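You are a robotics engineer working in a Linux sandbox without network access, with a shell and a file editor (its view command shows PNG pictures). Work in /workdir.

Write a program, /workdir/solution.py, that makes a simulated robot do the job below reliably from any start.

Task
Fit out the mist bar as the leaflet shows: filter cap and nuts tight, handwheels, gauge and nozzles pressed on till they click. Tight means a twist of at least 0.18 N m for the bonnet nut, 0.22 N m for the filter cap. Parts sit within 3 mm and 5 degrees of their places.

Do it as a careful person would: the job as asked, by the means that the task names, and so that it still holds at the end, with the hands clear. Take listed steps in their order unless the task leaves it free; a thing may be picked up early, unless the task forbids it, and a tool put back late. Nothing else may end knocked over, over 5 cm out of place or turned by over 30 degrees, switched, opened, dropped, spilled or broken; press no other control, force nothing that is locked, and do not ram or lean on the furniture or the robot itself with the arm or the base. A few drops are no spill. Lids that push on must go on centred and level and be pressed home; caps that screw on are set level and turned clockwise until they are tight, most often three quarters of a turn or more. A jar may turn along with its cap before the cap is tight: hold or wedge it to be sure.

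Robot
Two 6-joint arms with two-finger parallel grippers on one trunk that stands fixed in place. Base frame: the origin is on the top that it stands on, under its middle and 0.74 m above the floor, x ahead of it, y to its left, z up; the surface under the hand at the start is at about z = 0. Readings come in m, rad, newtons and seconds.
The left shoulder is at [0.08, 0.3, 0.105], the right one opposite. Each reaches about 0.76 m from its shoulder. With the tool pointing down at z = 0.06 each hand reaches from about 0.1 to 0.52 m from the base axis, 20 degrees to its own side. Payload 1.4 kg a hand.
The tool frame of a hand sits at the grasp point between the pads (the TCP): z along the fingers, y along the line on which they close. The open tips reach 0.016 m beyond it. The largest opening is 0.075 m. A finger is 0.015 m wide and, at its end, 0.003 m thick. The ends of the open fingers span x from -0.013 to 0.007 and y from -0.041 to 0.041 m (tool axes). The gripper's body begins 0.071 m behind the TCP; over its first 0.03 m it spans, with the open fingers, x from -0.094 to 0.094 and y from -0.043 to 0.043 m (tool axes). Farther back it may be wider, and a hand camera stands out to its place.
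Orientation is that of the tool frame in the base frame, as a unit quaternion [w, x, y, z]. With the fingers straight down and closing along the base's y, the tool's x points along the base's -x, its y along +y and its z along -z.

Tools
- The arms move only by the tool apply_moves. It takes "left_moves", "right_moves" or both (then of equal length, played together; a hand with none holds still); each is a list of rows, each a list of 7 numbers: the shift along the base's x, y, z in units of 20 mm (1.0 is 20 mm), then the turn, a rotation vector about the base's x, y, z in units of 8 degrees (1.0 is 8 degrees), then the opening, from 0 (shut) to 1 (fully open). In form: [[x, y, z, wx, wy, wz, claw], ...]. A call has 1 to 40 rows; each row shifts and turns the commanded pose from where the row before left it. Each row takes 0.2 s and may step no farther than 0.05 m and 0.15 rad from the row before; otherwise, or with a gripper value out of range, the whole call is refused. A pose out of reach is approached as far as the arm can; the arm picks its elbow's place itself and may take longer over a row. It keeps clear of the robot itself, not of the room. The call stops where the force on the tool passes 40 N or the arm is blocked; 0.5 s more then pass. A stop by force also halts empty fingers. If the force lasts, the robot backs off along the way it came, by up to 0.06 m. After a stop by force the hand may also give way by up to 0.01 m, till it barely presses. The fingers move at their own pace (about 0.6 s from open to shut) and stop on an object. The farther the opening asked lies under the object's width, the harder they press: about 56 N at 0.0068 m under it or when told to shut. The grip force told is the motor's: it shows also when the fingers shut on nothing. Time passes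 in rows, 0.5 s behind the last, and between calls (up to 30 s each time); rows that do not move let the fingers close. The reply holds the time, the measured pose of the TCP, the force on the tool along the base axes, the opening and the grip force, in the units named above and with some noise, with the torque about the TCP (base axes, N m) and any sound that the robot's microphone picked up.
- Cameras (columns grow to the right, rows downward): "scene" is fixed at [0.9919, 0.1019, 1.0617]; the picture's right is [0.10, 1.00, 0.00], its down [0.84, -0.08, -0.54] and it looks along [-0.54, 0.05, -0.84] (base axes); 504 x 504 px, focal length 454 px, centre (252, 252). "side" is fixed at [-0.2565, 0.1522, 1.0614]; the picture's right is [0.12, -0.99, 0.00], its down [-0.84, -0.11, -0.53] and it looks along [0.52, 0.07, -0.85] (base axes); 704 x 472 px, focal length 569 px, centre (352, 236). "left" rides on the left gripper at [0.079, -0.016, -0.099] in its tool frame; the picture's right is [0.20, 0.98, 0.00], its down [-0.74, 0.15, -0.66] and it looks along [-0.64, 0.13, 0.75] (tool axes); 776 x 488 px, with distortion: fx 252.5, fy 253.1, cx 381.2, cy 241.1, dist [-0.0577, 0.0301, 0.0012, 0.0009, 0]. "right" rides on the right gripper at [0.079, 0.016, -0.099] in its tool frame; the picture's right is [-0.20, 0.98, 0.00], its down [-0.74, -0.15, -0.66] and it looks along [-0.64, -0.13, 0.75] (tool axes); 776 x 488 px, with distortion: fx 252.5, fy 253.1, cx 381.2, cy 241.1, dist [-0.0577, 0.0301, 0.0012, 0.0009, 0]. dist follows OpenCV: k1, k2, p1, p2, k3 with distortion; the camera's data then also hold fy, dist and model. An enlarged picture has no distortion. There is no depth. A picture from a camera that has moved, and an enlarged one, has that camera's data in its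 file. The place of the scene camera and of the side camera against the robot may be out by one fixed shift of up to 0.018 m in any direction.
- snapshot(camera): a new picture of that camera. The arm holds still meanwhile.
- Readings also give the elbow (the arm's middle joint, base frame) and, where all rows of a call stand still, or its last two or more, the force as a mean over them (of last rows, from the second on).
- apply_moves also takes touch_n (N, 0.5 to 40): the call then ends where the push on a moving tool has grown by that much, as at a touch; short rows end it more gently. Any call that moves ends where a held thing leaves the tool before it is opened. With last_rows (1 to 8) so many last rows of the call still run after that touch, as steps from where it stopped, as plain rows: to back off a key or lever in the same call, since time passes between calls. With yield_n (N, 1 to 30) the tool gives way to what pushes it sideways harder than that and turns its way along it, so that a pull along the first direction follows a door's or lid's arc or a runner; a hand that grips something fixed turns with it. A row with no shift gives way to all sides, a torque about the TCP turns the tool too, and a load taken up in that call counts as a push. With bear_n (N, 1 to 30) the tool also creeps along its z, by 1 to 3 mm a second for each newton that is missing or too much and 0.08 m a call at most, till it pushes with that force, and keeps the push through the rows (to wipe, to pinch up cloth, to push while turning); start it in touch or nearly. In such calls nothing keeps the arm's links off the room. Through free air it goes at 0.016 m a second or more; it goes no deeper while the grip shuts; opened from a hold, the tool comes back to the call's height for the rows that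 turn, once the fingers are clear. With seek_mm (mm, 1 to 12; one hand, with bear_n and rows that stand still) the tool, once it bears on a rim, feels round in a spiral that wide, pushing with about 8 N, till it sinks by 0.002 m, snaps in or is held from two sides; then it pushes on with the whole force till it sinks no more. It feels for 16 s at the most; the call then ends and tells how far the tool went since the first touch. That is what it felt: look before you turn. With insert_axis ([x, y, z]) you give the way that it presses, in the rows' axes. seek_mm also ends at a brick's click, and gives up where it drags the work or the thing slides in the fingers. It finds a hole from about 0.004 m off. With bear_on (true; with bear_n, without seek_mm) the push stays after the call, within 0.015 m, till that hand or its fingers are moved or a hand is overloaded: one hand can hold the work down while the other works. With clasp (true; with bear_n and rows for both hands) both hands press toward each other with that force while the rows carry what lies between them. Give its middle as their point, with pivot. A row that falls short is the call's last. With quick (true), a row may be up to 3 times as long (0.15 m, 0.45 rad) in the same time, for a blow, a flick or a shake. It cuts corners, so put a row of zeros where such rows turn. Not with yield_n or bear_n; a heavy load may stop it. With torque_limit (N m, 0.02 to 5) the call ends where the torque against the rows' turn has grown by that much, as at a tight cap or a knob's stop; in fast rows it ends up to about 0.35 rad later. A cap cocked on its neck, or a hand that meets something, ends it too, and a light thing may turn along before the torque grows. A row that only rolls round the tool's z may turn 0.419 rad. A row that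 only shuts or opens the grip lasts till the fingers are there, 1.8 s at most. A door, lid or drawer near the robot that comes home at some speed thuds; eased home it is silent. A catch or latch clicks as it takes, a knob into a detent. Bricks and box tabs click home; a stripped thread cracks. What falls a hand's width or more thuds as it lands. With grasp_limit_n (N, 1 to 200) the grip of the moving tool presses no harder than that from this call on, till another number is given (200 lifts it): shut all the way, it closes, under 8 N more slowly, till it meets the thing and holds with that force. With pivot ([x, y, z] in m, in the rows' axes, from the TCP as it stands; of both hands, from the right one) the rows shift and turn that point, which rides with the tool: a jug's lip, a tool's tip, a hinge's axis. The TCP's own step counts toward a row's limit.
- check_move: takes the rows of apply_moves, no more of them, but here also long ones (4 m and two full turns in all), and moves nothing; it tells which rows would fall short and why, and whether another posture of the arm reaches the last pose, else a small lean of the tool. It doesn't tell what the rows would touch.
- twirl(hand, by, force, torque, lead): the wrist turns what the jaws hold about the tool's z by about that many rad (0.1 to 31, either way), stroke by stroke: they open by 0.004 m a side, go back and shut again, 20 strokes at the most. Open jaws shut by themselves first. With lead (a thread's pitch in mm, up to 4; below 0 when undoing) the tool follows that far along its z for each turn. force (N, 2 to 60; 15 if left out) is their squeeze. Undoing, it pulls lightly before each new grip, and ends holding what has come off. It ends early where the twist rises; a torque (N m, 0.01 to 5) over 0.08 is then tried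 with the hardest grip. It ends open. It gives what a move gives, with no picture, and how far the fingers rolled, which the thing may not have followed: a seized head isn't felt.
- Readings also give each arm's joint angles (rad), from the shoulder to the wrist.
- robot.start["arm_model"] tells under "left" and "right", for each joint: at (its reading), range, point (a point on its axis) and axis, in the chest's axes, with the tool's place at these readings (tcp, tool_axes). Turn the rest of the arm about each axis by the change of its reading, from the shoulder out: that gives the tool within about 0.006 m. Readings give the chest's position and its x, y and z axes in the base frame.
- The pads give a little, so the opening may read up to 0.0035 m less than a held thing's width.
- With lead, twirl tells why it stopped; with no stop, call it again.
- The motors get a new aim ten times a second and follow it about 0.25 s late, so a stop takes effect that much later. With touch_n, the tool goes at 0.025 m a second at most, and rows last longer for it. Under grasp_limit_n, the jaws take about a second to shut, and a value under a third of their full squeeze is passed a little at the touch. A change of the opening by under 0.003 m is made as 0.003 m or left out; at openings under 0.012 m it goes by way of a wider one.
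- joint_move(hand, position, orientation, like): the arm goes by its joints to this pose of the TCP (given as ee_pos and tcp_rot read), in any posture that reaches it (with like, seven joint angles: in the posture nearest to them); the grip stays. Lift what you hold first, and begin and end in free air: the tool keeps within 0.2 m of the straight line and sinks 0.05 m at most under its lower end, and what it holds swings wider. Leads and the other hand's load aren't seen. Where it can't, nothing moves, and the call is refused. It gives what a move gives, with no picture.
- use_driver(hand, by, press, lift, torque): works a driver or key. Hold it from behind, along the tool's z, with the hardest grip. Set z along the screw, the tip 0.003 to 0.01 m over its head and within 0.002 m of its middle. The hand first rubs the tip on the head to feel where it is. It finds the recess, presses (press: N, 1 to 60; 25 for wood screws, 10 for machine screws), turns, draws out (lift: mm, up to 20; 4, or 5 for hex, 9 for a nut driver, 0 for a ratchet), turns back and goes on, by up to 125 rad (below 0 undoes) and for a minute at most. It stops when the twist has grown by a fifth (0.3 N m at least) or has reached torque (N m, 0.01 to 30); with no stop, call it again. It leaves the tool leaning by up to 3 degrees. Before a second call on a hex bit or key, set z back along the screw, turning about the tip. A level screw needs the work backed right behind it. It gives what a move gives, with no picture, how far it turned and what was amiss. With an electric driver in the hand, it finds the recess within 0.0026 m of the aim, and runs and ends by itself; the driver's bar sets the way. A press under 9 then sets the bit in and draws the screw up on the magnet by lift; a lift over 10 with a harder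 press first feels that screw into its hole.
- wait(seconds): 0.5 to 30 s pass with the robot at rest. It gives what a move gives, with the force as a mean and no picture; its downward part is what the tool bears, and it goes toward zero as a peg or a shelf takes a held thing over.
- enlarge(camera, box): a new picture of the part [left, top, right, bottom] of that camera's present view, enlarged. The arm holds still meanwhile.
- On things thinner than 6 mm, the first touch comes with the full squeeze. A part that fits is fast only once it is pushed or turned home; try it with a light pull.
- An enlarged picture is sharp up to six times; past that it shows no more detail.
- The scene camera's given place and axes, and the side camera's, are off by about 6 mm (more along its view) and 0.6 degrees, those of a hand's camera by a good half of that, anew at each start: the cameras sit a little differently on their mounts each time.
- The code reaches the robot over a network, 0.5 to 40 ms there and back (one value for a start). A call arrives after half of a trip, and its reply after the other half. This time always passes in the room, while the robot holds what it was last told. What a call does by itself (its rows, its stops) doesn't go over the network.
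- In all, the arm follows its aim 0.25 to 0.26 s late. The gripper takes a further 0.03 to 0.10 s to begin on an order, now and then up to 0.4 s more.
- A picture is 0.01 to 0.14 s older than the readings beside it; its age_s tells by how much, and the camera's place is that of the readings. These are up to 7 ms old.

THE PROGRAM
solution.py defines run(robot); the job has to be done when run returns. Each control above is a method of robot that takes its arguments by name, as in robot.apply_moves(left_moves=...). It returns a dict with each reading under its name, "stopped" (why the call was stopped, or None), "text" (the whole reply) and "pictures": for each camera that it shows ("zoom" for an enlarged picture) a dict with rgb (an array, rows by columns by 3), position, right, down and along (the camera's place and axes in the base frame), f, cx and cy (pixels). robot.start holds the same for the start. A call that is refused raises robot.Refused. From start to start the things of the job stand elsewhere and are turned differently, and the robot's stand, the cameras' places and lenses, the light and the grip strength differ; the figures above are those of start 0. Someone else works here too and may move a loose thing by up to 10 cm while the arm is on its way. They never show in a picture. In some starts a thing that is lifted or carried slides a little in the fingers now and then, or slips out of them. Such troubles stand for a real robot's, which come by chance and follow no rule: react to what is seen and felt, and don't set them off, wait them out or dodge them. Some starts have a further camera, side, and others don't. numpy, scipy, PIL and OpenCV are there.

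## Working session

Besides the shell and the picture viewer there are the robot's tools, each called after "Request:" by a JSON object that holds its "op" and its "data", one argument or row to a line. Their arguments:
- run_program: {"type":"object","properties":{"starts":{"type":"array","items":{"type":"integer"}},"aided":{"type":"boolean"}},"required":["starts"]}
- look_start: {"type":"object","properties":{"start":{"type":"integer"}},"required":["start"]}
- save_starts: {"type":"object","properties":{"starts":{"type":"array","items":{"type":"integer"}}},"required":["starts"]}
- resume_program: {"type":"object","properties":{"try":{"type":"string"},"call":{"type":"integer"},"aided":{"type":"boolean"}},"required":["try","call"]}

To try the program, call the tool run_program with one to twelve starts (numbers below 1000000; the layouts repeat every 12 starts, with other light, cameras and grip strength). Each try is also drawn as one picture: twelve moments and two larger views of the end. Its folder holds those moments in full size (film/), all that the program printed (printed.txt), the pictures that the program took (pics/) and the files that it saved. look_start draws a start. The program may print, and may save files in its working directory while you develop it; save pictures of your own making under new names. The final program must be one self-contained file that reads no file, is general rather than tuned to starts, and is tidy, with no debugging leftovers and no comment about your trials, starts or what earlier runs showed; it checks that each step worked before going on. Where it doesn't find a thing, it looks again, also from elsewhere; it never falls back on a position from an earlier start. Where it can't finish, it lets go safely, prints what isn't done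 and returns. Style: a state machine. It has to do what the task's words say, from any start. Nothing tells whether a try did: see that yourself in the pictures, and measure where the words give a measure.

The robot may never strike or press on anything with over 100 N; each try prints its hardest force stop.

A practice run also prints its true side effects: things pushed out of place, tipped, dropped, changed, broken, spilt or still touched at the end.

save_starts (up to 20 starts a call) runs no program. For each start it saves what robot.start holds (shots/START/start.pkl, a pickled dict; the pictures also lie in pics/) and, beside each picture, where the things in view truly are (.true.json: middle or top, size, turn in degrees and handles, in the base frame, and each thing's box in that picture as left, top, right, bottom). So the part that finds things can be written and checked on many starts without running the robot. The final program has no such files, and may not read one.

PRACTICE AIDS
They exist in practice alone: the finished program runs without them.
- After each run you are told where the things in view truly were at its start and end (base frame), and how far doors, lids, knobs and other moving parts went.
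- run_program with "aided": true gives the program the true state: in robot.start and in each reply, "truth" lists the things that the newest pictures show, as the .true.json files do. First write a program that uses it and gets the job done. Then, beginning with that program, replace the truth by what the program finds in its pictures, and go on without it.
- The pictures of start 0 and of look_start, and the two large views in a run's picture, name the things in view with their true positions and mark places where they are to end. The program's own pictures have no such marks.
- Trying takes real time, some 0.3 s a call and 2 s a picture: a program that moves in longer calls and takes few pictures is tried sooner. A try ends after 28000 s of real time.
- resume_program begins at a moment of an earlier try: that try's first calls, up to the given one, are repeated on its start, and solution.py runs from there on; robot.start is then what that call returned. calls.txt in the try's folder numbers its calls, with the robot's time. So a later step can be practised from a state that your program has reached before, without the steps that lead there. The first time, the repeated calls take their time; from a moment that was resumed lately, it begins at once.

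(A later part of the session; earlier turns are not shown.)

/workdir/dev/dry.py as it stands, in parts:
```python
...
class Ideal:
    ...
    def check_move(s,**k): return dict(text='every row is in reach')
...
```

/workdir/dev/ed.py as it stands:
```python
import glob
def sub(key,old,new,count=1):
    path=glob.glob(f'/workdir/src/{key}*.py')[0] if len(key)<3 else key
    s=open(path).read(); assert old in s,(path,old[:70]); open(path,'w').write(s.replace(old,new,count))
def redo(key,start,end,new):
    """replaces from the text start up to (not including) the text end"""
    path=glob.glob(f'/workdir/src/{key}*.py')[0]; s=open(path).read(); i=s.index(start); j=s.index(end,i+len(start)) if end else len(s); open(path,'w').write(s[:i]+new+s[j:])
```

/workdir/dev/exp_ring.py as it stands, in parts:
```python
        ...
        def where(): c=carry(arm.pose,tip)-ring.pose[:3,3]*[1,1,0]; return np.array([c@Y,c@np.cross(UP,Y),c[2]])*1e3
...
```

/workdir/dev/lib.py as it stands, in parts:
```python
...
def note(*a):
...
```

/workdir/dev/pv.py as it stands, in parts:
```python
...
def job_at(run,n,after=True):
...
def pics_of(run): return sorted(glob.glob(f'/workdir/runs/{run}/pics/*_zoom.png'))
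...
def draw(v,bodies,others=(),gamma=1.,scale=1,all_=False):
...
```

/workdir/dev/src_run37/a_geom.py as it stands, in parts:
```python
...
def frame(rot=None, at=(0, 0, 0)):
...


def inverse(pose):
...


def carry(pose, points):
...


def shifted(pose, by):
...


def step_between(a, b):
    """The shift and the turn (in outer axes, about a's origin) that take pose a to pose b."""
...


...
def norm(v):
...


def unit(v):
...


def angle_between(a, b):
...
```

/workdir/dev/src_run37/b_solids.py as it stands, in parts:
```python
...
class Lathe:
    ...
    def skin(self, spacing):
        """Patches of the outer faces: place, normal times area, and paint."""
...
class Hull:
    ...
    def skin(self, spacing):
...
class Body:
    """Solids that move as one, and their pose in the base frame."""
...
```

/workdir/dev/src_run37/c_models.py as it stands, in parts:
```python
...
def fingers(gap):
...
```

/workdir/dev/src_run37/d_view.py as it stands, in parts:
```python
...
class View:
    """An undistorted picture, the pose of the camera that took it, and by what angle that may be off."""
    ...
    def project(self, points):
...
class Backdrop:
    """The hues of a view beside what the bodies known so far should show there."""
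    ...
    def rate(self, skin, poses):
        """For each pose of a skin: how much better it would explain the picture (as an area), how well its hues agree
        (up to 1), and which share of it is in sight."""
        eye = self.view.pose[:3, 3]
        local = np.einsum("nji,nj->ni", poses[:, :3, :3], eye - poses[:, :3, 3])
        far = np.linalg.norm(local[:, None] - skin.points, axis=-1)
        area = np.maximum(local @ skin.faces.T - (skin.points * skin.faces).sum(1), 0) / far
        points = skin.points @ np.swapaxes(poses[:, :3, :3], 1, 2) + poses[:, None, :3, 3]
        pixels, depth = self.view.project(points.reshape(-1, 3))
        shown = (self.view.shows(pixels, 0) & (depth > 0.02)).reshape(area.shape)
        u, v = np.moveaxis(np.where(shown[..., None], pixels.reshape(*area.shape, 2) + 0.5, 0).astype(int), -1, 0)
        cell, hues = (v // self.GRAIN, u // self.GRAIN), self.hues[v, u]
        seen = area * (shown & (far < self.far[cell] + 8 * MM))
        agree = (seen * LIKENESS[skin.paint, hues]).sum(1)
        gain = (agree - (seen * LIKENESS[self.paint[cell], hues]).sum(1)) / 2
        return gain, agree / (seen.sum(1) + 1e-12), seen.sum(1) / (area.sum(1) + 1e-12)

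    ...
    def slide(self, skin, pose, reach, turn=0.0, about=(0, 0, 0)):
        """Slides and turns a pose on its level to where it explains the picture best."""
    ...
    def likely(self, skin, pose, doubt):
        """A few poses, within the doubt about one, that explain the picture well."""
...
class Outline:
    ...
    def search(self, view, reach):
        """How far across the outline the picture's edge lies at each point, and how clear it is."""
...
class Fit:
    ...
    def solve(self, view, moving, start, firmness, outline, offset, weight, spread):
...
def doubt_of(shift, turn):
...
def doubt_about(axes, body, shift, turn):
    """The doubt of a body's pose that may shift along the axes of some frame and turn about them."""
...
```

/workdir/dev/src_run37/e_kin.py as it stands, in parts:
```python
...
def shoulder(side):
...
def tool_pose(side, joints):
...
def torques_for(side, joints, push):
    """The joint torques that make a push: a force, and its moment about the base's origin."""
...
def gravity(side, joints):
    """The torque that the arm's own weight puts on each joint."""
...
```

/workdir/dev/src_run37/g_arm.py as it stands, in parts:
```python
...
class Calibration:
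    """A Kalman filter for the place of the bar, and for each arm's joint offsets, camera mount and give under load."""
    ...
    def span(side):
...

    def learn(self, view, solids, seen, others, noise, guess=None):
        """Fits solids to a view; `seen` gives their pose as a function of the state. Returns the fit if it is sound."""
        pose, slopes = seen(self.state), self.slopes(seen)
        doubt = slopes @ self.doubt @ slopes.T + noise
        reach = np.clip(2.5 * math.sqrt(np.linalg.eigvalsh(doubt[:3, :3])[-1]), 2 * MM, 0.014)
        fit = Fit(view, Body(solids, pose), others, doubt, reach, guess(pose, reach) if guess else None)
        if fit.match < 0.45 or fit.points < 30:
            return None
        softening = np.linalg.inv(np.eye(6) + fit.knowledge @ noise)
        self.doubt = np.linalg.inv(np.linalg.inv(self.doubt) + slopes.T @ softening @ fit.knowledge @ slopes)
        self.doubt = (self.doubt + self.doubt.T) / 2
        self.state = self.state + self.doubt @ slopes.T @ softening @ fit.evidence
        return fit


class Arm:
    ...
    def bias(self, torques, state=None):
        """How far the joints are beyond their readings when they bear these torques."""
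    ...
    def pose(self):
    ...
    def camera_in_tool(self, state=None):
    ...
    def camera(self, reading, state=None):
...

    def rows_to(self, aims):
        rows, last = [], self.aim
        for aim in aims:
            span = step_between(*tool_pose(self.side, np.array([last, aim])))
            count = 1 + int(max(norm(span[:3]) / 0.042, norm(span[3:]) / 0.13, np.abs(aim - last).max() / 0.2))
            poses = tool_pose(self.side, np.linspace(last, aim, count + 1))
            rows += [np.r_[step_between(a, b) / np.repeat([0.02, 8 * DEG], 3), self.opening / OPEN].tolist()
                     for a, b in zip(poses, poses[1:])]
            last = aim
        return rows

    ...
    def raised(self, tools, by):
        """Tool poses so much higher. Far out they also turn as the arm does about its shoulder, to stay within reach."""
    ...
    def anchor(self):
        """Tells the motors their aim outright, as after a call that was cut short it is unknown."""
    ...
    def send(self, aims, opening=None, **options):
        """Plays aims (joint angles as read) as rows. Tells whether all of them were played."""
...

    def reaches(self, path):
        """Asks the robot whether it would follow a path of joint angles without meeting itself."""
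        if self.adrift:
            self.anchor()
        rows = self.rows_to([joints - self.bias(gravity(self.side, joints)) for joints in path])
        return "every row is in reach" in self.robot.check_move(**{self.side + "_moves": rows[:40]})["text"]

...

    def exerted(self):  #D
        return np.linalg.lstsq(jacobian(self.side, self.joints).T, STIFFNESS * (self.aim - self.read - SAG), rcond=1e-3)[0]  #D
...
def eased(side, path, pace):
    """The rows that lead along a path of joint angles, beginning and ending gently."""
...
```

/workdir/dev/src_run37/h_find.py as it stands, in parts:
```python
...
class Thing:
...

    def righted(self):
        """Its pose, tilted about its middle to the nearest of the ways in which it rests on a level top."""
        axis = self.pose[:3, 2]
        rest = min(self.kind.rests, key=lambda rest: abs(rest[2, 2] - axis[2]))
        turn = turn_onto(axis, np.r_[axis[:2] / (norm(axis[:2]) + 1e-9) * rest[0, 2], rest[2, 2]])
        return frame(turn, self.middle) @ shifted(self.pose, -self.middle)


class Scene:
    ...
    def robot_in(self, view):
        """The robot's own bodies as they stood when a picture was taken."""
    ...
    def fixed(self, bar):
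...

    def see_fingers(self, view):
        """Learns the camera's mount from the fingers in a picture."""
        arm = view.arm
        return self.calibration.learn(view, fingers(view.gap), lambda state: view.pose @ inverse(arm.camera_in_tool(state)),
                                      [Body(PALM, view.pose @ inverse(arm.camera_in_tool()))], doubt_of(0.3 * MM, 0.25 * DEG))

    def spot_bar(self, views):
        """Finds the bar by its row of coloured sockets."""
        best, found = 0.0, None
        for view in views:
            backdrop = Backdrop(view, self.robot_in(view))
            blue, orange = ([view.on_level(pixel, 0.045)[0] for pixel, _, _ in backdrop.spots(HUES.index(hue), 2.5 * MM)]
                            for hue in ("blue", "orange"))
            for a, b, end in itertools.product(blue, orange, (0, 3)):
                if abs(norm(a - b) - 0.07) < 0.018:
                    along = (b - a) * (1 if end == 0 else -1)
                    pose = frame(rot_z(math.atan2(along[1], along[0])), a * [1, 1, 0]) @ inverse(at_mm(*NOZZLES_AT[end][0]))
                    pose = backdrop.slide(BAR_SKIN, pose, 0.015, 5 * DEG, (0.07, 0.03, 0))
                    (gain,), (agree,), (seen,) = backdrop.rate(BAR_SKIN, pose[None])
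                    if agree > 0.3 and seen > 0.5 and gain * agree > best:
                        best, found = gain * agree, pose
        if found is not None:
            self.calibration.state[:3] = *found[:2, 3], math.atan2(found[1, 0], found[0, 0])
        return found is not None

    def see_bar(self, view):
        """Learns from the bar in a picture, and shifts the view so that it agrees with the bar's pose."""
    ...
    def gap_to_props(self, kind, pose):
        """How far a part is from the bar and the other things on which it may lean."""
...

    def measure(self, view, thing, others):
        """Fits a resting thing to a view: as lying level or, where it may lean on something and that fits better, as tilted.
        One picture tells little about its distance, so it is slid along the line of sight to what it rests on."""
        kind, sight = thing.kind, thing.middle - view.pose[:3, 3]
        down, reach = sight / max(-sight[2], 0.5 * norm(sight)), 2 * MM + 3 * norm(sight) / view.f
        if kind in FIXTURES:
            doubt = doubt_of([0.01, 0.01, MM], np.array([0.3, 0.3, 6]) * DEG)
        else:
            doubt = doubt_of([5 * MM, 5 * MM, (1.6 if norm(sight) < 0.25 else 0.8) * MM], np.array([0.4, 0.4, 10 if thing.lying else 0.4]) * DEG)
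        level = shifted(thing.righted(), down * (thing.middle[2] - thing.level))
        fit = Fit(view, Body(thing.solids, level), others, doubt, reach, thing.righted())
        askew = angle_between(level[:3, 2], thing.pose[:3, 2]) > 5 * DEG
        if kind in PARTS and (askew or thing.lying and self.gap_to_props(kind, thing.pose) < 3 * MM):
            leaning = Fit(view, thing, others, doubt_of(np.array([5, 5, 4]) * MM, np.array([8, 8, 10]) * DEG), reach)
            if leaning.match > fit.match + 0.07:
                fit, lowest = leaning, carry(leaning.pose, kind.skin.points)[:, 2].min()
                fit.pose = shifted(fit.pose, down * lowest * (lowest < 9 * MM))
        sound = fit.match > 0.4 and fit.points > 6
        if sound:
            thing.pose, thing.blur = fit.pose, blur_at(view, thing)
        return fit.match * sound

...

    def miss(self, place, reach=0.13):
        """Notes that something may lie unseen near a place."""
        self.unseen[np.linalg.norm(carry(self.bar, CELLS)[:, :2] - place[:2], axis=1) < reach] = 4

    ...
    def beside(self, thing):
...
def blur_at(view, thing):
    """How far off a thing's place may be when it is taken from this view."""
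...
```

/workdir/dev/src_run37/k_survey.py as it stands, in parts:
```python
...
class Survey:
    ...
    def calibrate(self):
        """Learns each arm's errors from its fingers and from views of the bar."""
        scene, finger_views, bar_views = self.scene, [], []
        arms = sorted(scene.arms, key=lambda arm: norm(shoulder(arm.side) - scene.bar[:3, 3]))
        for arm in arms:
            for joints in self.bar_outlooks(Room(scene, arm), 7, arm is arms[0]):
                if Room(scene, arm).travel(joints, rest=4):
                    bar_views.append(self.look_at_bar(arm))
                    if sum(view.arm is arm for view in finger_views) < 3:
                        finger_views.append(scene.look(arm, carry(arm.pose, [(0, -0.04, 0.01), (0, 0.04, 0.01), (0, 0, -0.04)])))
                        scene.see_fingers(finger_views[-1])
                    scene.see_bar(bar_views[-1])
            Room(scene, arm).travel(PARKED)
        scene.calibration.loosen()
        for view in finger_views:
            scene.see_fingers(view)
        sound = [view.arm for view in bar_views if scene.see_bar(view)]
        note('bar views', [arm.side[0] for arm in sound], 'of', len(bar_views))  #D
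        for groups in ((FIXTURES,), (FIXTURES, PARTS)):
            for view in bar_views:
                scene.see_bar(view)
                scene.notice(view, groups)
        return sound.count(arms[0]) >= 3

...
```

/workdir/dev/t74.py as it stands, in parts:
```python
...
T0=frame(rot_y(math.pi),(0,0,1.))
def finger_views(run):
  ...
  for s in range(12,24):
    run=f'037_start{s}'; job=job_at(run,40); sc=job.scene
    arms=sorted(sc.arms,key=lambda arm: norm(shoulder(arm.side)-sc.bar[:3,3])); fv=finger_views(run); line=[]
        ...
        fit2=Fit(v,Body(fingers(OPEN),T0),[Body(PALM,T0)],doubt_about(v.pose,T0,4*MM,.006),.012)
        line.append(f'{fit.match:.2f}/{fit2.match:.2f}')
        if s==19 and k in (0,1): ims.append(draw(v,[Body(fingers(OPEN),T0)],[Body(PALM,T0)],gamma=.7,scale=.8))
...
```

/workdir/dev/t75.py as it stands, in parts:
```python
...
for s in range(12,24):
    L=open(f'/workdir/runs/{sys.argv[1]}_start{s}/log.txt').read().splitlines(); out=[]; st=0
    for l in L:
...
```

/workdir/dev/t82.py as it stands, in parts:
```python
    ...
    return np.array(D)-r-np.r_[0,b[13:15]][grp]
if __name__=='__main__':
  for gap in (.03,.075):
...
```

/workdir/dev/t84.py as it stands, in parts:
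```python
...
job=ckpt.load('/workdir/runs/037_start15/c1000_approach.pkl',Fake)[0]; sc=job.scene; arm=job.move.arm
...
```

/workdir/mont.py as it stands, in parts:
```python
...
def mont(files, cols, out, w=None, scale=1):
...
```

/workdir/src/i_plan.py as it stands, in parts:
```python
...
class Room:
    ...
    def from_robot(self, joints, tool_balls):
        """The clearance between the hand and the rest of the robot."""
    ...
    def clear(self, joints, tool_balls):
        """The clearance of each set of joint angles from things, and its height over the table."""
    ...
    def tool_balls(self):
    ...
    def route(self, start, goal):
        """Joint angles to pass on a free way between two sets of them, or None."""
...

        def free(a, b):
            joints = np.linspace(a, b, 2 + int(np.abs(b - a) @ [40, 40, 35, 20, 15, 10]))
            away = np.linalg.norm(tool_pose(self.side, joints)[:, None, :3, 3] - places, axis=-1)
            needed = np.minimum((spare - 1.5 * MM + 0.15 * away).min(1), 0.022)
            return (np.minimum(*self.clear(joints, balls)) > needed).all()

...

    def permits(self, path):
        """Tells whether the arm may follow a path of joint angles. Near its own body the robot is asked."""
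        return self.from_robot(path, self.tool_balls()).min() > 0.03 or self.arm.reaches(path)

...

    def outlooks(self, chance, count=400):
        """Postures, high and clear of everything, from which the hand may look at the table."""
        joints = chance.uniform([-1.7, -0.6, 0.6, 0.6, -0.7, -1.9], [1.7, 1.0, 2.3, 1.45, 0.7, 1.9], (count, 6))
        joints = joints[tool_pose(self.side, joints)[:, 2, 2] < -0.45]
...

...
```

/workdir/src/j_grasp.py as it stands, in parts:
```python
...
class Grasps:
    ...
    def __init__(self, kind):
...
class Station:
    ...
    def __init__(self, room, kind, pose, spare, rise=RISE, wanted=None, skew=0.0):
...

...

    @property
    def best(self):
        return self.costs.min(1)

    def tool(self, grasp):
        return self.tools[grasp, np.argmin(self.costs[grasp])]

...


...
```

View /workdir/v/m.png

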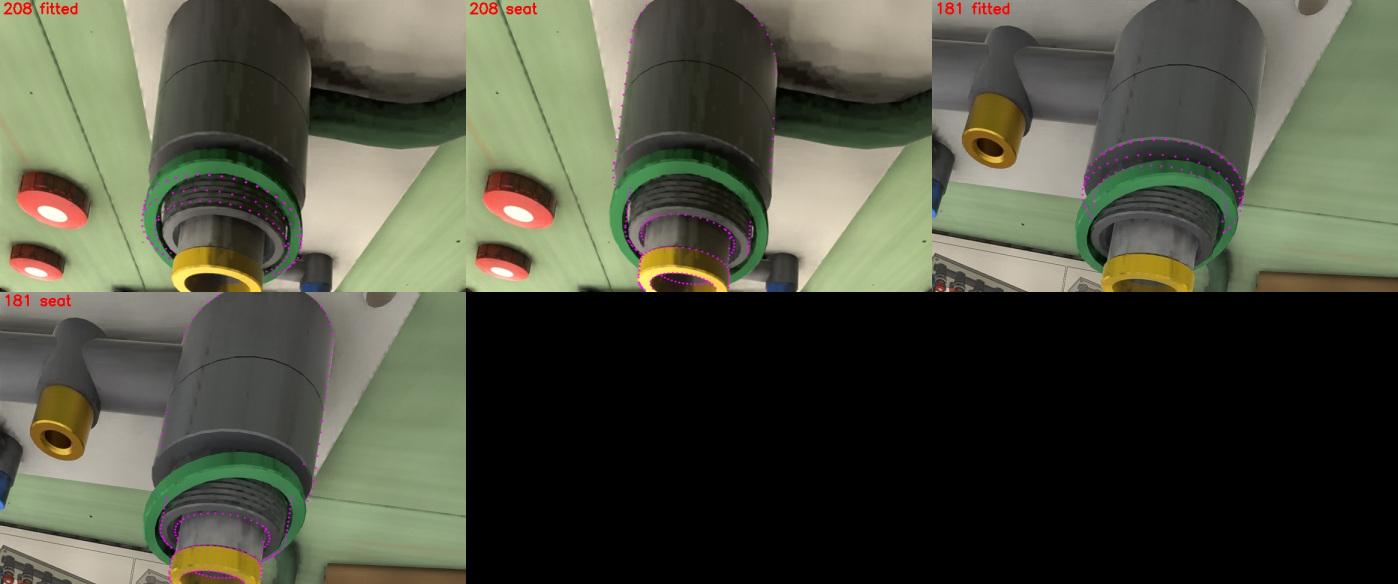

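```bash
cd /workdir/dev; python - <<'EOF'
from ed import *
# routes
redo('i','        def free(a, b):','    def permits','''        def free(a, b, widening):
            joints = np.linspace(a, b, 2 + int(np.abs(b - a) @ [40, 40, 35, 20, 15, 10]))
            away = np.linalg.norm(tool_pose(self.side, joints)[:, None, :3, 3] - places, axis=-1)
            needed = np.minimum((spare - 1.5 * MM + widening * np.maximum(away - 0.01, 0)).min(1), 0.022)
            return (np.minimum(*self.clear(joints, balls)) > needed).all()

        def way_out(end, attempt):
            if attempt == 0:
                return self.arm.solve(self.arm.raised(tool_pose(self.side, end), 0.06))[0]
            if attempt < 5:
                return end - [0, 0.12 * attempt, 0, 0, 0, 0]
            return (end + (PARKED - end) * [0, 1, 1, 1, 1, 1] * chance.uniform(0, 0.9)
                    + chance.normal([0, -0.1, -0.15, 0, 0, 0], [0.2, 0.15, 0.3, 0.2, 0.2, 0.3]))

        if free(start, goal, 0.17):
            return [goal]
        exits = [[[start]], [[goal]]]
        for widening, attempt in itertools.product((0.17, 0.08, 0.02), range(40)):
            for found, others in zip(exits, exits[::-1]):
                stem = found[min(attempt % 2, len(found) - 1)]
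                way = stem + [np.clip(way_out(stem[-1], attempt), LOWEST + 0.08, HIGHEST - 0.08)]
                if free(*way[-2:], widening):
                    found.append(way)
                    for other in others[:1] + others[1:][-3:]:
                        if free(way[-1], other[-1], widening):
                            return (way + other[::-1] if found is exits[0] else other + way[::-1])[1:]
        return None

''')
redo('i','    def permits','    def outlooks','''    def permits(self, *legs):
        """Tells whether the arm may follow some legs. Near its own body the robot is asked."""
        return self.from_robot(self.arm.rows_of(legs), self.tool_balls()).min() > 0.03 or self.arm.reaches(*legs)

    def travel(self, goal, onward=(), **options):
        """Takes the arm to joint angles by a free way, if it may go on from there along some legs. Tells whether it got there."""
        legs = [(via, FAST) for via in self.route(self.arm.joints, goal) or ()]
        return bool(legs) and self.permits(*legs, *onward) and self.arm.follow(*legs, **options)

''')
redo('g','    def reaches','    def exerted','''    def rows_of(self, legs):
        """The joint angles, row by row, along legs: each is a path of joint angles and its pace in metres a row."""
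        goals = [self.joints]
        for path, pace in legs:
            goals += list(eased(self.side, np.r_[goals[-1:], np.atleast_2d(path)], pace))
        return np.array(goals)

    def leads(self, goals, pushes):
        """The aims that take the joints through some goals while the tool pushes, and for the last of them each joint's
        friction, the way it goes and the angle at which it took that way."""
        aims, last, turned, way, slack = [], goals[0], goals[0], np.zeros(6), -self.play
        for goal, push in zip(goals[1:], pushes):
            moved = np.abs(goal - last) > 1.5 * MM
            turned = np.where(moved & (np.sign(goal - last) != way), last, turned)
            way, last = np.where(moved, np.sign(goal - last), way), np.where(moved, goal, last)
            slack = np.where(way == 0, slack, way * PLAY)
            load = torques_for(self.side, goal, push)
            borne = gravity(self.side, goal) - load
            aims.append(goal - self.bias(borne) + SAG + slack + way * self.friction(borne) + load / STIFFNESS)
        return aims, self.friction(borne), way, turned

    def reaches(self, *legs):
        """Asks the robot whether it would follow some legs without meeting itself."""
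        if self.adrift:
            self.anchor()
        aims = np.array(self.leads(self.rows_of(legs), itertools.repeat(np.zeros(6)))[0])
        poses = tool_pose(self.side, np.r_[[self.aim], aims[::-(1 + len(aims) // 40)][::-1]])
        rows = [self.row(step_between(a, b)) for a, b in itertools.pairwise(poses)]
        return "every row is in reach" in self.robot.check_move(**{self.side + "_moves": rows})["text"]

    def follow(self, *legs, rest=2, free=True, push=(0,) * 6, **options):
        """Goes along legs while its push (a force, and its moment about the base's origin) changes to the one given.
        In free air it learns the joints' friction."""
        goals, push = list(self.rows_of(legs)), np.array(push, float)
        ramp = 1 + int(norm(push[:3] - self.push[:3]) / 3)
        goals += goals[-1:] * max(ramp + 1 - len(goals), 0)
        aims, friction, way, turned = self.leads(goals, [self.push + (push - self.push) * min(row / ramp, 1) for row in range(1, len(goals))])
        self.push = push
        played = self.send(aims + aims[-1:] * rest + [aims[-1] - way * friction], **options)
        short = (goals[-1] - self.joints) * (np.abs(goals[-1] - turned) > 12 * MM) * np.abs(way)
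        note('   short', short * 1e3, 'way', way.astype(int), 'free' if free else '') if VERBOSE else 0  #D
        if played and free and goals[-1][2] > 1.1 and legs and legs[-1][1] < FAST:
            self.stickiness = np.clip(self.stickiness * (1 + 0.08 * way * np.clip(short, -8 * MM, 8 * MM) / friction), 0.7, 1.4)
        return played

''')
sub('g','''    def rows_to(self, aims):''','''    def row(self, step):
        return np.r_[step / np.repeat([0.02, 8 * DEG], 3), self.opening / OPEN].tolist()

    def rows_to(self, aims):''')
sub('g','''            rows += [np.r_[step_between(a, b) / np.repeat([0.02, 8 * DEG], 3), self.opening / OPEN].tolist()
                     for a, b in zip(poses, poses[1:])]''','''            rows += [self.row(step_between(a, b)) for a, b in itertools.pairwise(poses)]''')
# finger calibration
sub('g','def learn(self, view, solids, seen, others, noise, guess=None):','def learn(self, view, solids, seen, others, noise, guess, least=0.45):')
sub('g','guess(pose, reach) if guess else None)\n        if fit.match < 0.45 or','guess(pose, reach))\n        if fit.match < least or')
redo('h','    def see_fingers','    def spot_bar','''    def see_fingers(self, view):
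        """Learns the camera's mount from the fingers in a picture."""
        def seen(state):
            return view.pose @ inverse(view.arm.camera_in_tool(state))

        def guess(pose, reach):
            line, doubt = unit(pose[:3, 3] - view.pose[:3, 3]), doubt_about(view.pose, pose, 4 * MM, 6 * MM)
            fits = [Fit(view, Body(solids, shifted(pose, line * by * reach)), palm, doubt, reach) for by in (0, -0.35, 0.35, -0.7, 0.7)]
            return max(fits, key=lambda fit: fit.match).pose

        solids, palm = fingers(view.gap), [Body(PALM, seen(None))]
        return self.calibration.learn(view, solids, seen, palm, doubt_of(0.3 * MM, 0.25 * DEG), guess, 0.56)

''')
sub('k','carry(arm.pose, [(0, -0.04, 0.01), (0, 0.04, 0.01), (0, 0, -0.04)])))','carry(arm.pose, [(0, -0.04, 0.01), (0, 0.04, 0.01), (0, 0, -0.04)]), 0.015))')
sub('d','''        area = np.maximum(local @ skin.faces.T - (skin.points * skin.faces).sum(1), 0) / far
''','''        area = np.maximum(local @ skin.faces.T - (skin.points * skin.faces).sum(1), 0) / far * (far.mean() / far.mean(1, keepdims=True)) ** 2
''')
EOF
cat > t85.py <<'EOF'
from t74 import *
for s in range(12,24):
    run=f'037_start{s}'; job=job_at(run,40); sc=job.scene; old=sc.calibration.state.copy()
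    arms=sorted(sc.arms,key=lambda arm: norm(shoulder(arm.side)-sc.bar[:3,3])); fv=finger_views(run); line=[]
    sc.calibration.__init__(); t=time.time()
    for k,(f,j) in enumerate(fv[:6]):
        arm=arms[k//3]; v=View(j,T0@arm.camera_in_tool()); v.arm,v.gap=arm,OPEN
        fit=sc.see_fingers(v); line.append(f'{fit.match:.2f}' if fit else '--')
    st=sc.calibration.state; print(s,len(fv),' '.join(line),*[np.round((st)[Calibration.span(a.side)[6:12]]*1e3).astype(int) for a in arms],*[np.round((st-old)[Calibration.span(a.side)[6:9]]*1e3).astype(int) for a in arms],round(time.time()-t,1))
EOF
python t85.py; python t84.py | sed -n 4p
```

```text
12 6 0.95 0.99 0.93 0.96 0.74 0.95 [ 2 -1 -8 -5 -2  0] [-1 -2  9 -1 -2 -1] [0 0 0] [-1  1  0] 1.4
13 6 0.90 0.99 0.92 0.95 0.87 0.97 [-1  0 -3 -2 -3 -4] [-3  0  2  4  3  2] [-1  0  0] [0 0 0] 1.3
14 6 0.98 0.68 0.73 0.73 0.97 0.98 [ 7 -4 -4 -3  4  2] [ 3 -1  0  5 -1  2] [-1  0  0] [0 0 0] 1.3
15 6 0.95 0.89 0.94 0.91 0.98 0.96 [ 0  4  1  3 -5  2] [-1 -4 -5 -1 -1  0] [0 0 0] [ 0 -1  0] 1.3
16 6 0.90 0.95 0.98 0.74 0.89 0.95 [-2 -1  1 -2  3  2] [-4 -1  3  0 -5 -3] [0 0 0] [0 0 0] 1.3
17 6 0.98 0.97 0.95 0.99 0.87 0.97 [-2  0  0  5 -1  1] [ 0 -1  5  1 -5 -3] [0 0 0] [0 0 0] 1.2
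18 6 0.86 0.91 0.98 0.74 0.88 0.91 [ 0  4  4  5 -3 -1] [ 2 -2 -1  0  1 -1] [-1  0  0] [0 0 1] 1.4
19 6 0.95 0.95 0.99 0.69 0.96 0.93 [-5 -1  4  3  1 -1] [ 1 -2  1  1 -2  2] [-5 -2  9] [0 0 0] 1.2
20 6 0.98 0.97 0.95 0.96 0.99 0.92 [-5 -3  0  3 -1  7] [-5  3  2 -5 -2  4] [0 0 0] [ 0 -1  0] 1.3
21 6 0.98 0.92 0.84 1.00 0.83 0.98 [-1 -1  6 -4  1 -2] [ 1  4  0  5 -4 -4] [0 0 0] [0 1 0] 1.3
22 6 0.98 0.89 0.88 0.97 0.86 0.99 [ 2  2 -3 -1  0  4] [ 4  1 -3 -3  1 -5] [0 0 0] [0 0 0] 1.3
23 6 0.99 0.99 0.98 0.99 0.77 0.61 [ 2 -4 -4  5 -5  5] [-3 -4  0 -2 -3  0] [0 0 0] [0 0 0] 1.3
[array([-0.1488,  0.3004,  1.7457,  0.9526,  0.8029, -1.577 ]), array([-2.0533, -0.6198,  1.7647,  0.9501, -0.1454,  1.1581]), array([-1.9843,  0.0634,  2.288 ,  0.8254, -0.6101,  1.5093])] [array([-0.1488,  0.3004,  1.7457,  0.9526,  0.8029, -1.577 ]), array([ 0.  , -0.72,  1.85,  1.44,  0.  ,  0.  ])] [array([-1.9843,  0.0634,  2.288 ,  0.8254, -0.6101,  1.5093])]
```

```bash
cd /workdir/dev; python - <<'EOF'
from ed import *
redo('h','    def measure(self','    def miss(self','''    def measure(self, view, thing, others, sag=0.0):
        """Fits a resting thing to a view: as lying level or, where it may lean on something and that fits better, as tilted.
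        Unless the camera's height is in doubt by some sag, it is slid along the line of sight to what it rests on."""
        kind, sight = thing.kind, thing.middle - view.pose[:3, 3]
        down, reach = (not sag) * sight / max(-sight[2], 0.5 * norm(sight)), 2 * MM + 3 * norm(sight) / view.f
        if kind in FIXTURES:
            doubt = doubt_of([0.01, 0.01, MM], np.array([0.3, 0.3, 6]) * DEG)
        else:
            doubt = doubt_of([5 * MM, 5 * MM, sag or MM], np.array([0.4, 0.4, 10 if thing.lying else 0.4]) * DEG)
        level = shifted(thing.righted(), (down if not sag else -UP) * (thing.middle[2] - thing.level))
        fit = Fit(view, Body(thing.solids, level), others, doubt, reach, thing.righted())
        if kind in PARTS and (thing.askew or thing.lying and self.gap_to_props(kind, thing.pose) < 3 * MM + sag):
            leaning = Fit(view, thing, others, doubt_of(np.array([5, 5, 4]) * MM, np.array([8, 8, 10]) * DEG), reach)
            if leaning.match > fit.match + 0.07:
                fit, lowest = leaning, carry(leaning.pose, kind.skin.points)[:, 2].min()
                fit.pose = shifted(fit.pose, down * lowest * (lowest < 9 * MM))
        sound = fit.match > 0.4 and fit.points > 6
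        if sound:
            thing.pose, thing.blur = fit.pose, blur_at(view, thing)
        return fit.match * sound

    def find_again(self, view, thing):
        """Measures a thing from near, about where it is expected, level or else propped up, and tells whether it is there.
        What it seems to lie too high or too low is put down to the arm, and the view is shifted by that."""
        kind, before = thing.kind, thing.pose
        others = self.robot_in(view) + self.fixed(self.bar) + self.beside(thing)
        backdrop, best, middle = Backdrop(view, others), (0.95, before, thing.blur), frame(None, thing.middle)
        turn = 6 * DEG * thing.lying

        def guesses():
            yield before, 1.45
            yield backdrop.slide(kind.skin, before, 0.012, turn, kind.middle), 1.35
            for tilt, enough in ((0.3 * DEG, 1.25), (12 * DEG, 1.1)):
                for pose in backdrop.likely(kind.skin, before, doubt_about(middle, before, [0.01, 0.01, 0.005], [tilt, tilt, turn + tilt])):
                    yield pose, enough
            yield backdrop.slide(kind.skin, before, 0.035, 2 * turn, kind.middle), 0

        for thing.pose, enough in guesses():
            match = self.measure(view, thing, others, 4 * MM) and self.measure(view, thing, others, 4 * MM)
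            _, (agree,), (seen,) = backdrop.rate(kind.skin, thing.pose[None])
            note('again', kind.name, enough, match, agree, (thing.pose - before)[:3, 3] * 1e3)  #D
            score = (max(match, 0.3) + agree - 0.2 * thing.askew * (not thing.lying)) * (seen > 0.3)
            best = max(best, (score, thing.pose, thing.blur), key=lambda found: found[0])
            if best[0] > enough:
                break
        _, thing.pose, thing.blur = best
        lowest = carry(thing.pose, kind.skin.points)[:, 2].min()
        rise = np.clip(-lowest * (lowest < 9 * MM) if thing.askew else thing.level - thing.middle[2], -0.012, 0.012) * UP
        thing.pose, view.pose, view.slip = shifted(thing.pose, rise), shifted(view.pose, rise), view.slip @ frame(None, -rise)
        thing.sightings += best[0] > 0.95
        return best[0] > 0.95

''')
sub('h','''    def righted(self):''','''    @property
    def askew(self):
        return angle_between(self.righted()[:3, 2], self.pose[:3, 2]) > 2.5 * DEG

    def righted(self):''')
sub('h','''        level = shifted(thing.righted(), (down if not sag else -UP) * (thing.middle[2] - thing.level))''','''        level = shifted(thing.righted(), (-UP if sag else down) * (thing.middle[2] - thing.level))''')
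EOF
cat > t86.py <<'EOF'
from pv import *
import lib
for s in map(int,sys.argv[1:]):
    run=f'037_start{s}'; out=[]; ns=[int(re.search(r's(\d+)_pick',f).group(1)) for f in sorted(glob.glob(f'/workdir/runs/{run}/s*_pick.jpg'))]
    aims={int(re.search(r'c(\d+)_',f).group(1)):f for f in glob.glob(f'/workdir/runs/{run}/c*_aim.pkl')}
    metas=[(f,json.load(open(f[:-3]+'json'))) for f in pics_of(run)]
    for n in ns:
        if n-1 not in aims: continue
        job=ckpt.load(aims[n-1],Fake)[0]; sc=job.scene; arm=job.move.arm; th=job.move.thing
        raw=tool_pose(arm.side,arm.read)@arm.mount
        f,j=min(metas,key=lambda m:round(norm(np.array(m[1]['position'])-raw[:3,3]),3)); j=dict(j); j['rgb']=cv2.imread(f)[:,:,::-1]
        v=View(j,arm.camera(arm.read+arm.play)); v.arm,v.reading,v.gap,v.zoom=arm,arm.read+arm.play,arm.gap,j['f']/253; v.other_joints=sc.other(arm).joints
        calls=[]; lib.note=lambda *a: calls.append(a); t=time.time(); b=th.middle
        fit=sc.see_bar(v); s0=(carry(v.slip,b)-b)*1e3; ok=sc.find_again(v,th); c=max(calls,key=lambda c:c[3]+c[4])
        out.append(f"{n} {th.kind.name[-4:]}{'' if ok else ' NO'}{'*'*(len(calls)>1)}{len(calls) if len(calls)>1 else ''} {c[3]:.1f} "+(f'bar{s0[2]:.0f} ' if fit else '')+f"z{(carry(v.slip,b)-b)[2]*1e3:.0f}"+(' askew' if th.askew else ''))
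    print(s,' | '.join(out))
EOF
(python t86.py 12 17 22 > /tmp/a.txt &  python t86.py 19 21 14 > /tmp/b.txt; wait); cat /tmp/a.txt /tmp/b.txt
```

```text
12 81 reen*6 0.8 z1 | 120 ring 0.7 z-1 | 173  cap 0.8 z0 | 272 idge 0.9 bar2 z3 | 313 idge 1.0 bar1 z2 | 345 idge 0.9 bar1 z1 | 378 idge 0.9 z3 | 412  nut 0.7 bar0 z1 | 506  nut 0.7 bar-0 z0 | 604  nut*2 0.6 z5 | 706  nut*3 0.6 z2 | 806 heel 0.9 z-0 | 833 heel 0.9 bar-1 z-1 | 860 heel 0.9 z0 | 889 heel 1.0 bar-0 z-0 | 916 auge*2 0.9 z0 | 939 auge*2 0.8 z1 | 973 zzle*3 0.7 bar1 z1 | 997 zzle 0.9 bar1 z4 | 1035 zzle*2 0.7 z-2 | 1056 zzle*2 0.8 bar1 z5 | 1060 zzle 0.8 bar-1 z2 | 1097 zzle 0.7 bar-2 z-9 | 1105 zzle*2 0.6 bar-3 z-4 | 1161 zzle*2 1.0 z-3 | 1164 zzle 0.9 z-3 | 1181 zzle*2 0.9 z-2
17 73 reen 0.9 z-2 | 165 idge 0.9 z-1 | 200 idge 0.8 bar-1 z-1 | 231 idge*3 0.6 z-1 | 250 idge 0.8 bar-0 z-0 | 344  nut 0.8 bar-0 z-1 | 447  nut 0.6 z1 | 540  nut*2 0.6 z0 | 639 heel 0.8 z4 | 670 heel 0.9 z1 | 700 heel 0.8 bar-0 z1 | 733 auge*3 0.6 bar2 z3 | 762 zzle 0.7 z-1 | 796 zzle NO*9 0.6 z-1 | 804 zzle*2 0.6 z-2 | 818 zzle*2 0.6 z-2 | 833 zzle 0.7 z-1 | 846 zzle 0.7 z-1 | 869 zzle*9 0.6 z1 | 962 zzle*9 0.4 bar-0 z-1 | 970 zzle NO*9 0.5 bar-0 z-0 | 978 zzle*9 0.5 bar-0 z-2 | 985 zzle*9 0.5 bar-0 z-2 | 992 zzle*9 0.5 bar-1 z-3 | 999 zzle*3 0.6 bar1 z-2 | 1011 zzle*9 0.4 bar0 z-1 | 1018 zzle NO*9 0.4 bar0 z0 | 1026 zzle*3 0.7 bar0 z-2 | 1029 zzle*2 0.6 bar0 z-3
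22 64 reen 0.9 bar2 z3 | 107 ring 0.8 z3 | 148  cap*3 0.8 z9 | 152  cap*3 0.9 z9 | 157  cap*3 0.0 z0 | 164  cap NO*9 0.0 z0 | 175  cap*3 0.8 z11 | 179  cap*3 0.5 z8 | 183  cap*3 0.0 z0 | 187  cap*3 0.0 z0 | 191  cap*3 0.0 z0 | 199 idge 0.9 z-3 | 234 idge 0.9 bar-1 z-1 | 248 idge*2 0.8 z-2 | 256 idge 0.9 z-2 | 264 idge 0.8 z-4 | 308 idge 0.9 z-2 | 418  nut 0.8 bar0 z0 | 522  nut 0.6 z-0 | 619 heel 0.9 z4 | 656 heel 0.8 z4 | 697 auge*6 0.6 bar-1 z-1 | 724 zzle 0.9 z-2 | 727 zzle 0.9 z-2 | 765 zzle 0.7 z-1 | 783 zzle 0.9 z-1 | 819 zzle 0.9 bar-1 z-1 | 841 zzle 0.8 z3 | 872 zzle*6 0.6 bar-0 z-0 | 889 zzle 0.8 z-0
19 59 reen*2 0.9 bar-1 z-5 | 67 reen 0.9 z-5 | 84 reen 0.9 z-5 | 107 reen*2 0.9 z-3 | 117 reen*2 0.8 z-3 | 127 reen*2 0.8 z-3 | 130 reen 0.8 z-3 | 178 ring*3 0.6 z-9 | 193 ring*3 1.0 z-10 | 213 ring*3 0.9 z-8 | 221 ring*3 1.0 z-9 | 229 ring 0.8 z2 | 293 idge 0.9 z1 | 339 idge 0.9 z-1 | 380 idge*2 0.8 z0 | 506 idge 0.9 z4 | 515 idge 0.8 z-1 | 536 idge 1.0 z2 | 585  nut*2 0.6 z3 | 689  nut*2 0.6 z1 | 792  nut*2 0.7 z-1 | 895  nut*2 0.7 z3 | 999 heel 0.9 bar-2 z-1 | 1032 heel 0.9 z-1 | 1042 heel NO*9 0.0 bar-2 z-3 | 1049 heel 0.9 bar0 z-0 | 1058 heel 0.9 z-0 | 1089 heel 0.9 z-1 | 1121 heel 0.9 bar-0 z-0 | 1149 auge*2 0.8 z-1 | 1203 zzle*2 0.7 bar-0 z1 | 1208 zzle 0.7 bar1 z2 | 1234 zzle*2 0.8 z3 | 1271 zzle*2 0.7 z3 | 1284 zzle 0.8 z2 | 1314 zzle*2 0.7 z-3 | 1319 zzle*2 0.7 bar2 z-4 | 1324 zzle 0.7 bar-1 z-2 | 1343 zzle*2 0.9 bar-0 z0 | 1383 zzle 0.7 z-4 | 1414 zzle 0.7 z2 | 1433 zzle*2 0.8 z4 | 1465 zzle*2 0.7 bar-1 z-1 | 1485 zzle*2 0.9 bar1 z4
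21 67 reen 0.8 bar-0 z1 | 104 ring 0.8 z0 | 136 ring 0.9 bar-1 z-0 | 185 ring*8 0.6 bar1 z1 askew | 188 ring*3 0.5 bar-2 z-0 | 195 ring*6 0.8 bar0 z0 askew | 202 ring*3 0.5 bar-1 z-1 | 205 ring*3 0.0 bar-0 z5 | 208 ring*6 0.7 bar-0 z-0 askew | 211 ring*3 0.0 bar0 z-1 | 214 ring*6 0.8 bar-0 z-0 askew | 217 ring*3 0.0 bar-1 z-2 | 220 ring*6 0.5 z0 askew | 223 idge 0.8 bar-1 z0 | 256 idge 0.8 z2 | 287 idge 0.9 z4 | 334 idge 0.8 z7 | 370  nut 0.7 z-0 | 465  nut 0.7 bar-0 z1 | 563  nut*3 0.6 bar-1 z-0 | 657  nut 0.9 bar1 z1 | 749 heel 0.9 z-0 | 779 heel 0.9 z-0 | 806 heel*6 0.0 z12 | 838 heel 0.9 bar1 z0 | 841 heel 0.8 bar-0 z-1 | 869 auge*2 0.7 z3 | 901 zzle*3 0.6 z2 | 914 zzle*6 0.5 z1 | 925 zzle*6 0.6 z3 | 938 zzle NO*9 0.0 z2 | 948 zzle*3 0.6 bar-0 z-2 | 968 zzle*2 0.5 bar-2 z-9 | 973 zzle*3 0.0 z0 | 1005 zzle*2 0.8 bar1 z4 | 1048 zzle 0.7 z0 | 1068 zzle 0.7 z2 | 1197 zzle 0.7 bar2 z1 | 1200 zzle*2 0.6 bar2 z-3 | 1203 zzle*2 0.6 bar3 z1 | 1206 zzle*3 0.5 bar2 z-3 | 1209 zzle 0.7 bar2 z-2 askew | 1212 zzle*3 0.5 bar2 z0 | 1216 zzle*6 0.5 bar2 z1 | 1229 zzle*3 0.5 bar2 z-4 | 1232 zzle*3 0.5 bar2 z-3 | 1244 zzle*3 0.5 bar2 z-1 | 1256 zzle 0.7 bar2 z-3 askew | 1259 zzle*3 0.5 bar2 z-3
14 62 reen 0.8 z-1 | 101 ring*2 0.7 z-5 | 147 ring 0.9 bar-1 z-2 | 195  cap 0.7 z-2 | 330 idge 0.7 bar2 z0 | 366 idge 0.8 bar-1 z-1 | 400 idge*2 0.9 z3 | 442 idge 0.9 z1 | 480  nut*2 0.6 bar1 z-0 | 582  nut*2 0.6 z-1 | 681  nut*2 0.6 z0 | 686  nut 0.8 z3 | 793  nut 0.5 z2 | 813  nut*2 0.6 bar-1 z-0 | 910 heel 0.9 z-0 | 939 heel 0.9 z-0 | 966 heel 0.9 z-1 | 992 heel 0.7 z-2 | 1025 auge*2 0.6 bar-1 z0 | 1062 zzle*3 0.6 z-0 | 1083 zzle 0.9 z-2 | 1105 zzle*3 0.8 z-1 | 1129 zzle*2 0.8 z4 | 1132 zzle 0.8 z5 | 1172 zzle*2 0.6 bar0 z0 | 1195 zzle 0.9 z-1 | 1242 zzle*2 0.6 z1 | 1264 zzle*6 0.0 z12 | 1301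 zzle*6 0.6 bar1 z2 | 1327 zzle*3 0.7 bar1 z4 | 1347 zzle 0.9 z5
```

```bash
cd /workdir/dev; cat > t87.py <<'EOF'
from pv import *
import lib
def aim_view(run,n):
    job=ckpt.load(f'/workdir/runs/{run}/c{n-1:04d}_aim.pkl',Fake)[0]; sc=job.scene; arm=job.move.arm
    raw=tool_pose(arm.side,arm.read)@arm.mount; shot_=cv2.resize(cv2.imread(f'/workdir/runs/{run}/s{n:04d}_pick.jpg'),(97,61),interpolation=cv2.INTER_AREA).astype(float); c=[]
    for f in pics_of(run):
        j=json.load(open(f[:-3]+'json'))
        if norm(np.array(j['position'])-raw[:3,3])<.002: c.append((np.abs(cv2.resize(cv2.imread(f),(97,61),interpolation=cv2.INTER_AREA)-shot_).mean(),f,j))
    _,f,j=min(c,key=lambda x:x[0]); j['rgb']=cv2.imread(f)[:,:,::-1]
    v=View(j,arm.camera(arm.read+arm.play)); v.arm,v.reading,v.gap,v.zoom=arm,arm.read+arm.play,arm.gap,j['f']/253; v.other_joints=sc.other(arm).joints
    return job,v
if __name__=='__main__':
    ims=[]
    for a in sys.argv[2:]:
        s,n=map(int,a.split(':')); job,v=aim_view(f'{sys.argv[1]}_start{s}',n); sc=job.scene; th=job.move.thing; b=th.middle
        calls=[]; lib.note=lambda *a: calls.append(a); sc.see_bar(v); ok=sc.find_again(v,th); v.note=f'{a} {ok} z{(carry(v.slip,b)-b)[2]*1e3:.0f}'
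        print(v.note,(th.middle*1e3).round(),th.askew,' '.join(f'{c[3]:.2f}/{c[4]:.2f}' for c in calls))
        im=draw(v,[th],sc.robot_in(v),gamma=.8); c=np.clip(v.project(th.middle)[0][0],[220,165],[776-220,488-165]).astype(int); im=im[c[1]-165:c[1]+165,c[0]-220:c[0]+220].copy(); cv2.putText(im,v.note,(4,16),0,.6,(0,0,255),2); ims.append(im)
    mont(ims,4,'/workdir/v/m.png')
EOF
python t87.py 037 21:806 14:1264 22:157 22:164 22:183 17:796 17:962 17:970 21:938 21:973 21:1229 12:1097
```

```text
21:806 True z0 [315. 173.   8.] False 0.85/0.77
14:1264 True z12 [136.  90.  41.] False 0.00/-0.68 0.00/0.63 0.00/0.82 0.00/0.79 0.00/0.78 0.00/0.68
22:157 True z0 [-33. 162.  19.] False 0.00/1.00 0.00/1.00 0.00/0.99
22:164 False z0 [-56. 162.  19.] False 0.00/-1.00 0.00/-0.77 0.00/-0.51 0.00/-0.51 0.00/-0.55 0.00/-0.35 0.00/-0.40 0.00/-0.76 0.00/0.02
22:183 True z0 [ -3. 157.  19.] False 0.00/0.95 0.00/0.99 0.00/0.95
17:796 False z-1 [ 749. -290.    9.] False 0.58/0.34 0.55/0.34 0.58/0.36 0.58/0.34 0.00/0.31 0.56/0.35 0.58/0.36 0.57/0.38 0.58/0.35
17:962 True z-1 [ 572. -192.    9.] False 0.43/0.51 0.43/0.51 0.43/0.50 0.43/0.51 0.43/0.51 0.44/0.51 0.45/0.51 0.45/0.47 0.43/0.51
17:970 False z-0 [ 571. -191.    9.] False 0.49/0.45 0.48/0.45 0.48/0.46 0.48/0.45 0.48/0.45 0.48/0.43 0.45/0.46 0.46/0.47 0.49/0.45Traceback (most recent call last):
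  File "/workdir/dev/t87.py", line 15, in <module>
    s,n=map(int,a.split(':')); job,v=aim_view(f'{sys.argv[1]}_start{s}',n); sc=job.scene; th=job.move.thing; b=th.middle
                                     ~~~~~~~~^^^^^^^^^^^^^^^^^^^^^^^^^^^^^
  File "/workdir/dev/t87.py", line 9, in aim_view
    _,f,j=min(c,key=lambda x:x[0]); j['rgb']=cv2.imread(f)[:,:,::-1]
          ~~~^^^^^^^^^^^^^^^^^^^^^
ValueError: min() iterable argument is empty
```

View /workdir/v/m.png

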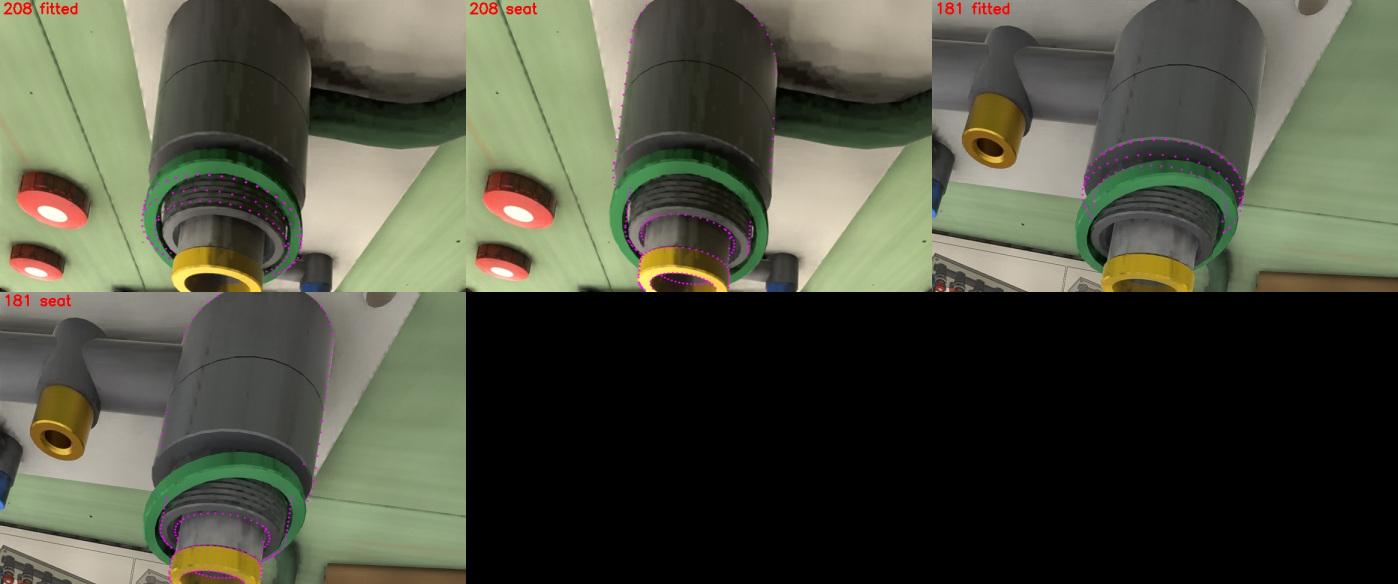

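```bash
cd /workdir/dev; sed -i 's/<.002: c.append/<.006: c.append/' t87.py; python t87.py 037 14:1264 22:157 22:164 22:183 17:796 17:962 17:970 21:973 21:1229 12:1097 21:938 22:148
```

```text
14:1264 True z2 [143. 107.  40.] False 0.78/0.52 0.78/0.52 0.79/0.52
22:157 True z0 [-33. 162.  19.] False 0.00/1.00 0.00/1.00 0.00/0.99
22:164 False z0 [-56. 162.  19.] False 0.00/-1.00 0.00/-0.77 0.00/-0.51 0.00/-0.51 0.00/-0.55 0.00/-0.35 0.00/-0.40 0.00/-0.76 0.00/0.02
22:183 True z0 [ -3. 157.  19.] False 0.00/0.95 0.00/0.99 0.00/0.95
17:796 False z-1 [ 749. -290.    9.] False 0.58/0.34 0.55/0.34 0.58/0.36 0.58/0.34 0.00/0.31 0.56/0.35 0.58/0.36 0.57/0.38 0.58/0.35
17:962 True z-1 [ 572. -192.    9.] False 0.43/0.51 0.43/0.51 0.43/0.50 0.43/0.51 0.43/0.51 0.44/0.51 0.45/0.51 0.45/0.47 0.43/0.51
17:970 False z-0 [ 571. -191.    9.] False 0.49/0.45 0.48/0.45 0.48/0.46 0.48/0.45 0.48/0.45 0.48/0.43 0.45/0.46 0.46/0.47 0.49/0.45
21:973 True z1 [220. 145.   9.] False 0.79/0.90
21:1229 True z-4 [405. -24.   9.] False 0.46/0.80 0.47/0.85 0.48/0.85
12:1097 True z-9 [417. -14.   9.] False 0.72/0.86
21:938 False z2 [ 430. -229.    9.] False 0.00/-0.60 0.00/-0.60 0.00/-0.60 0.00/-0.60 0.00/-0.60 0.00/-0.60 0.00/-0.60 0.00/-0.60 0.00/-0.56
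22:148 True z9 [  9. 154.  19.] False 0.00/0.54 0.00/0.97 0.75/0.86
```

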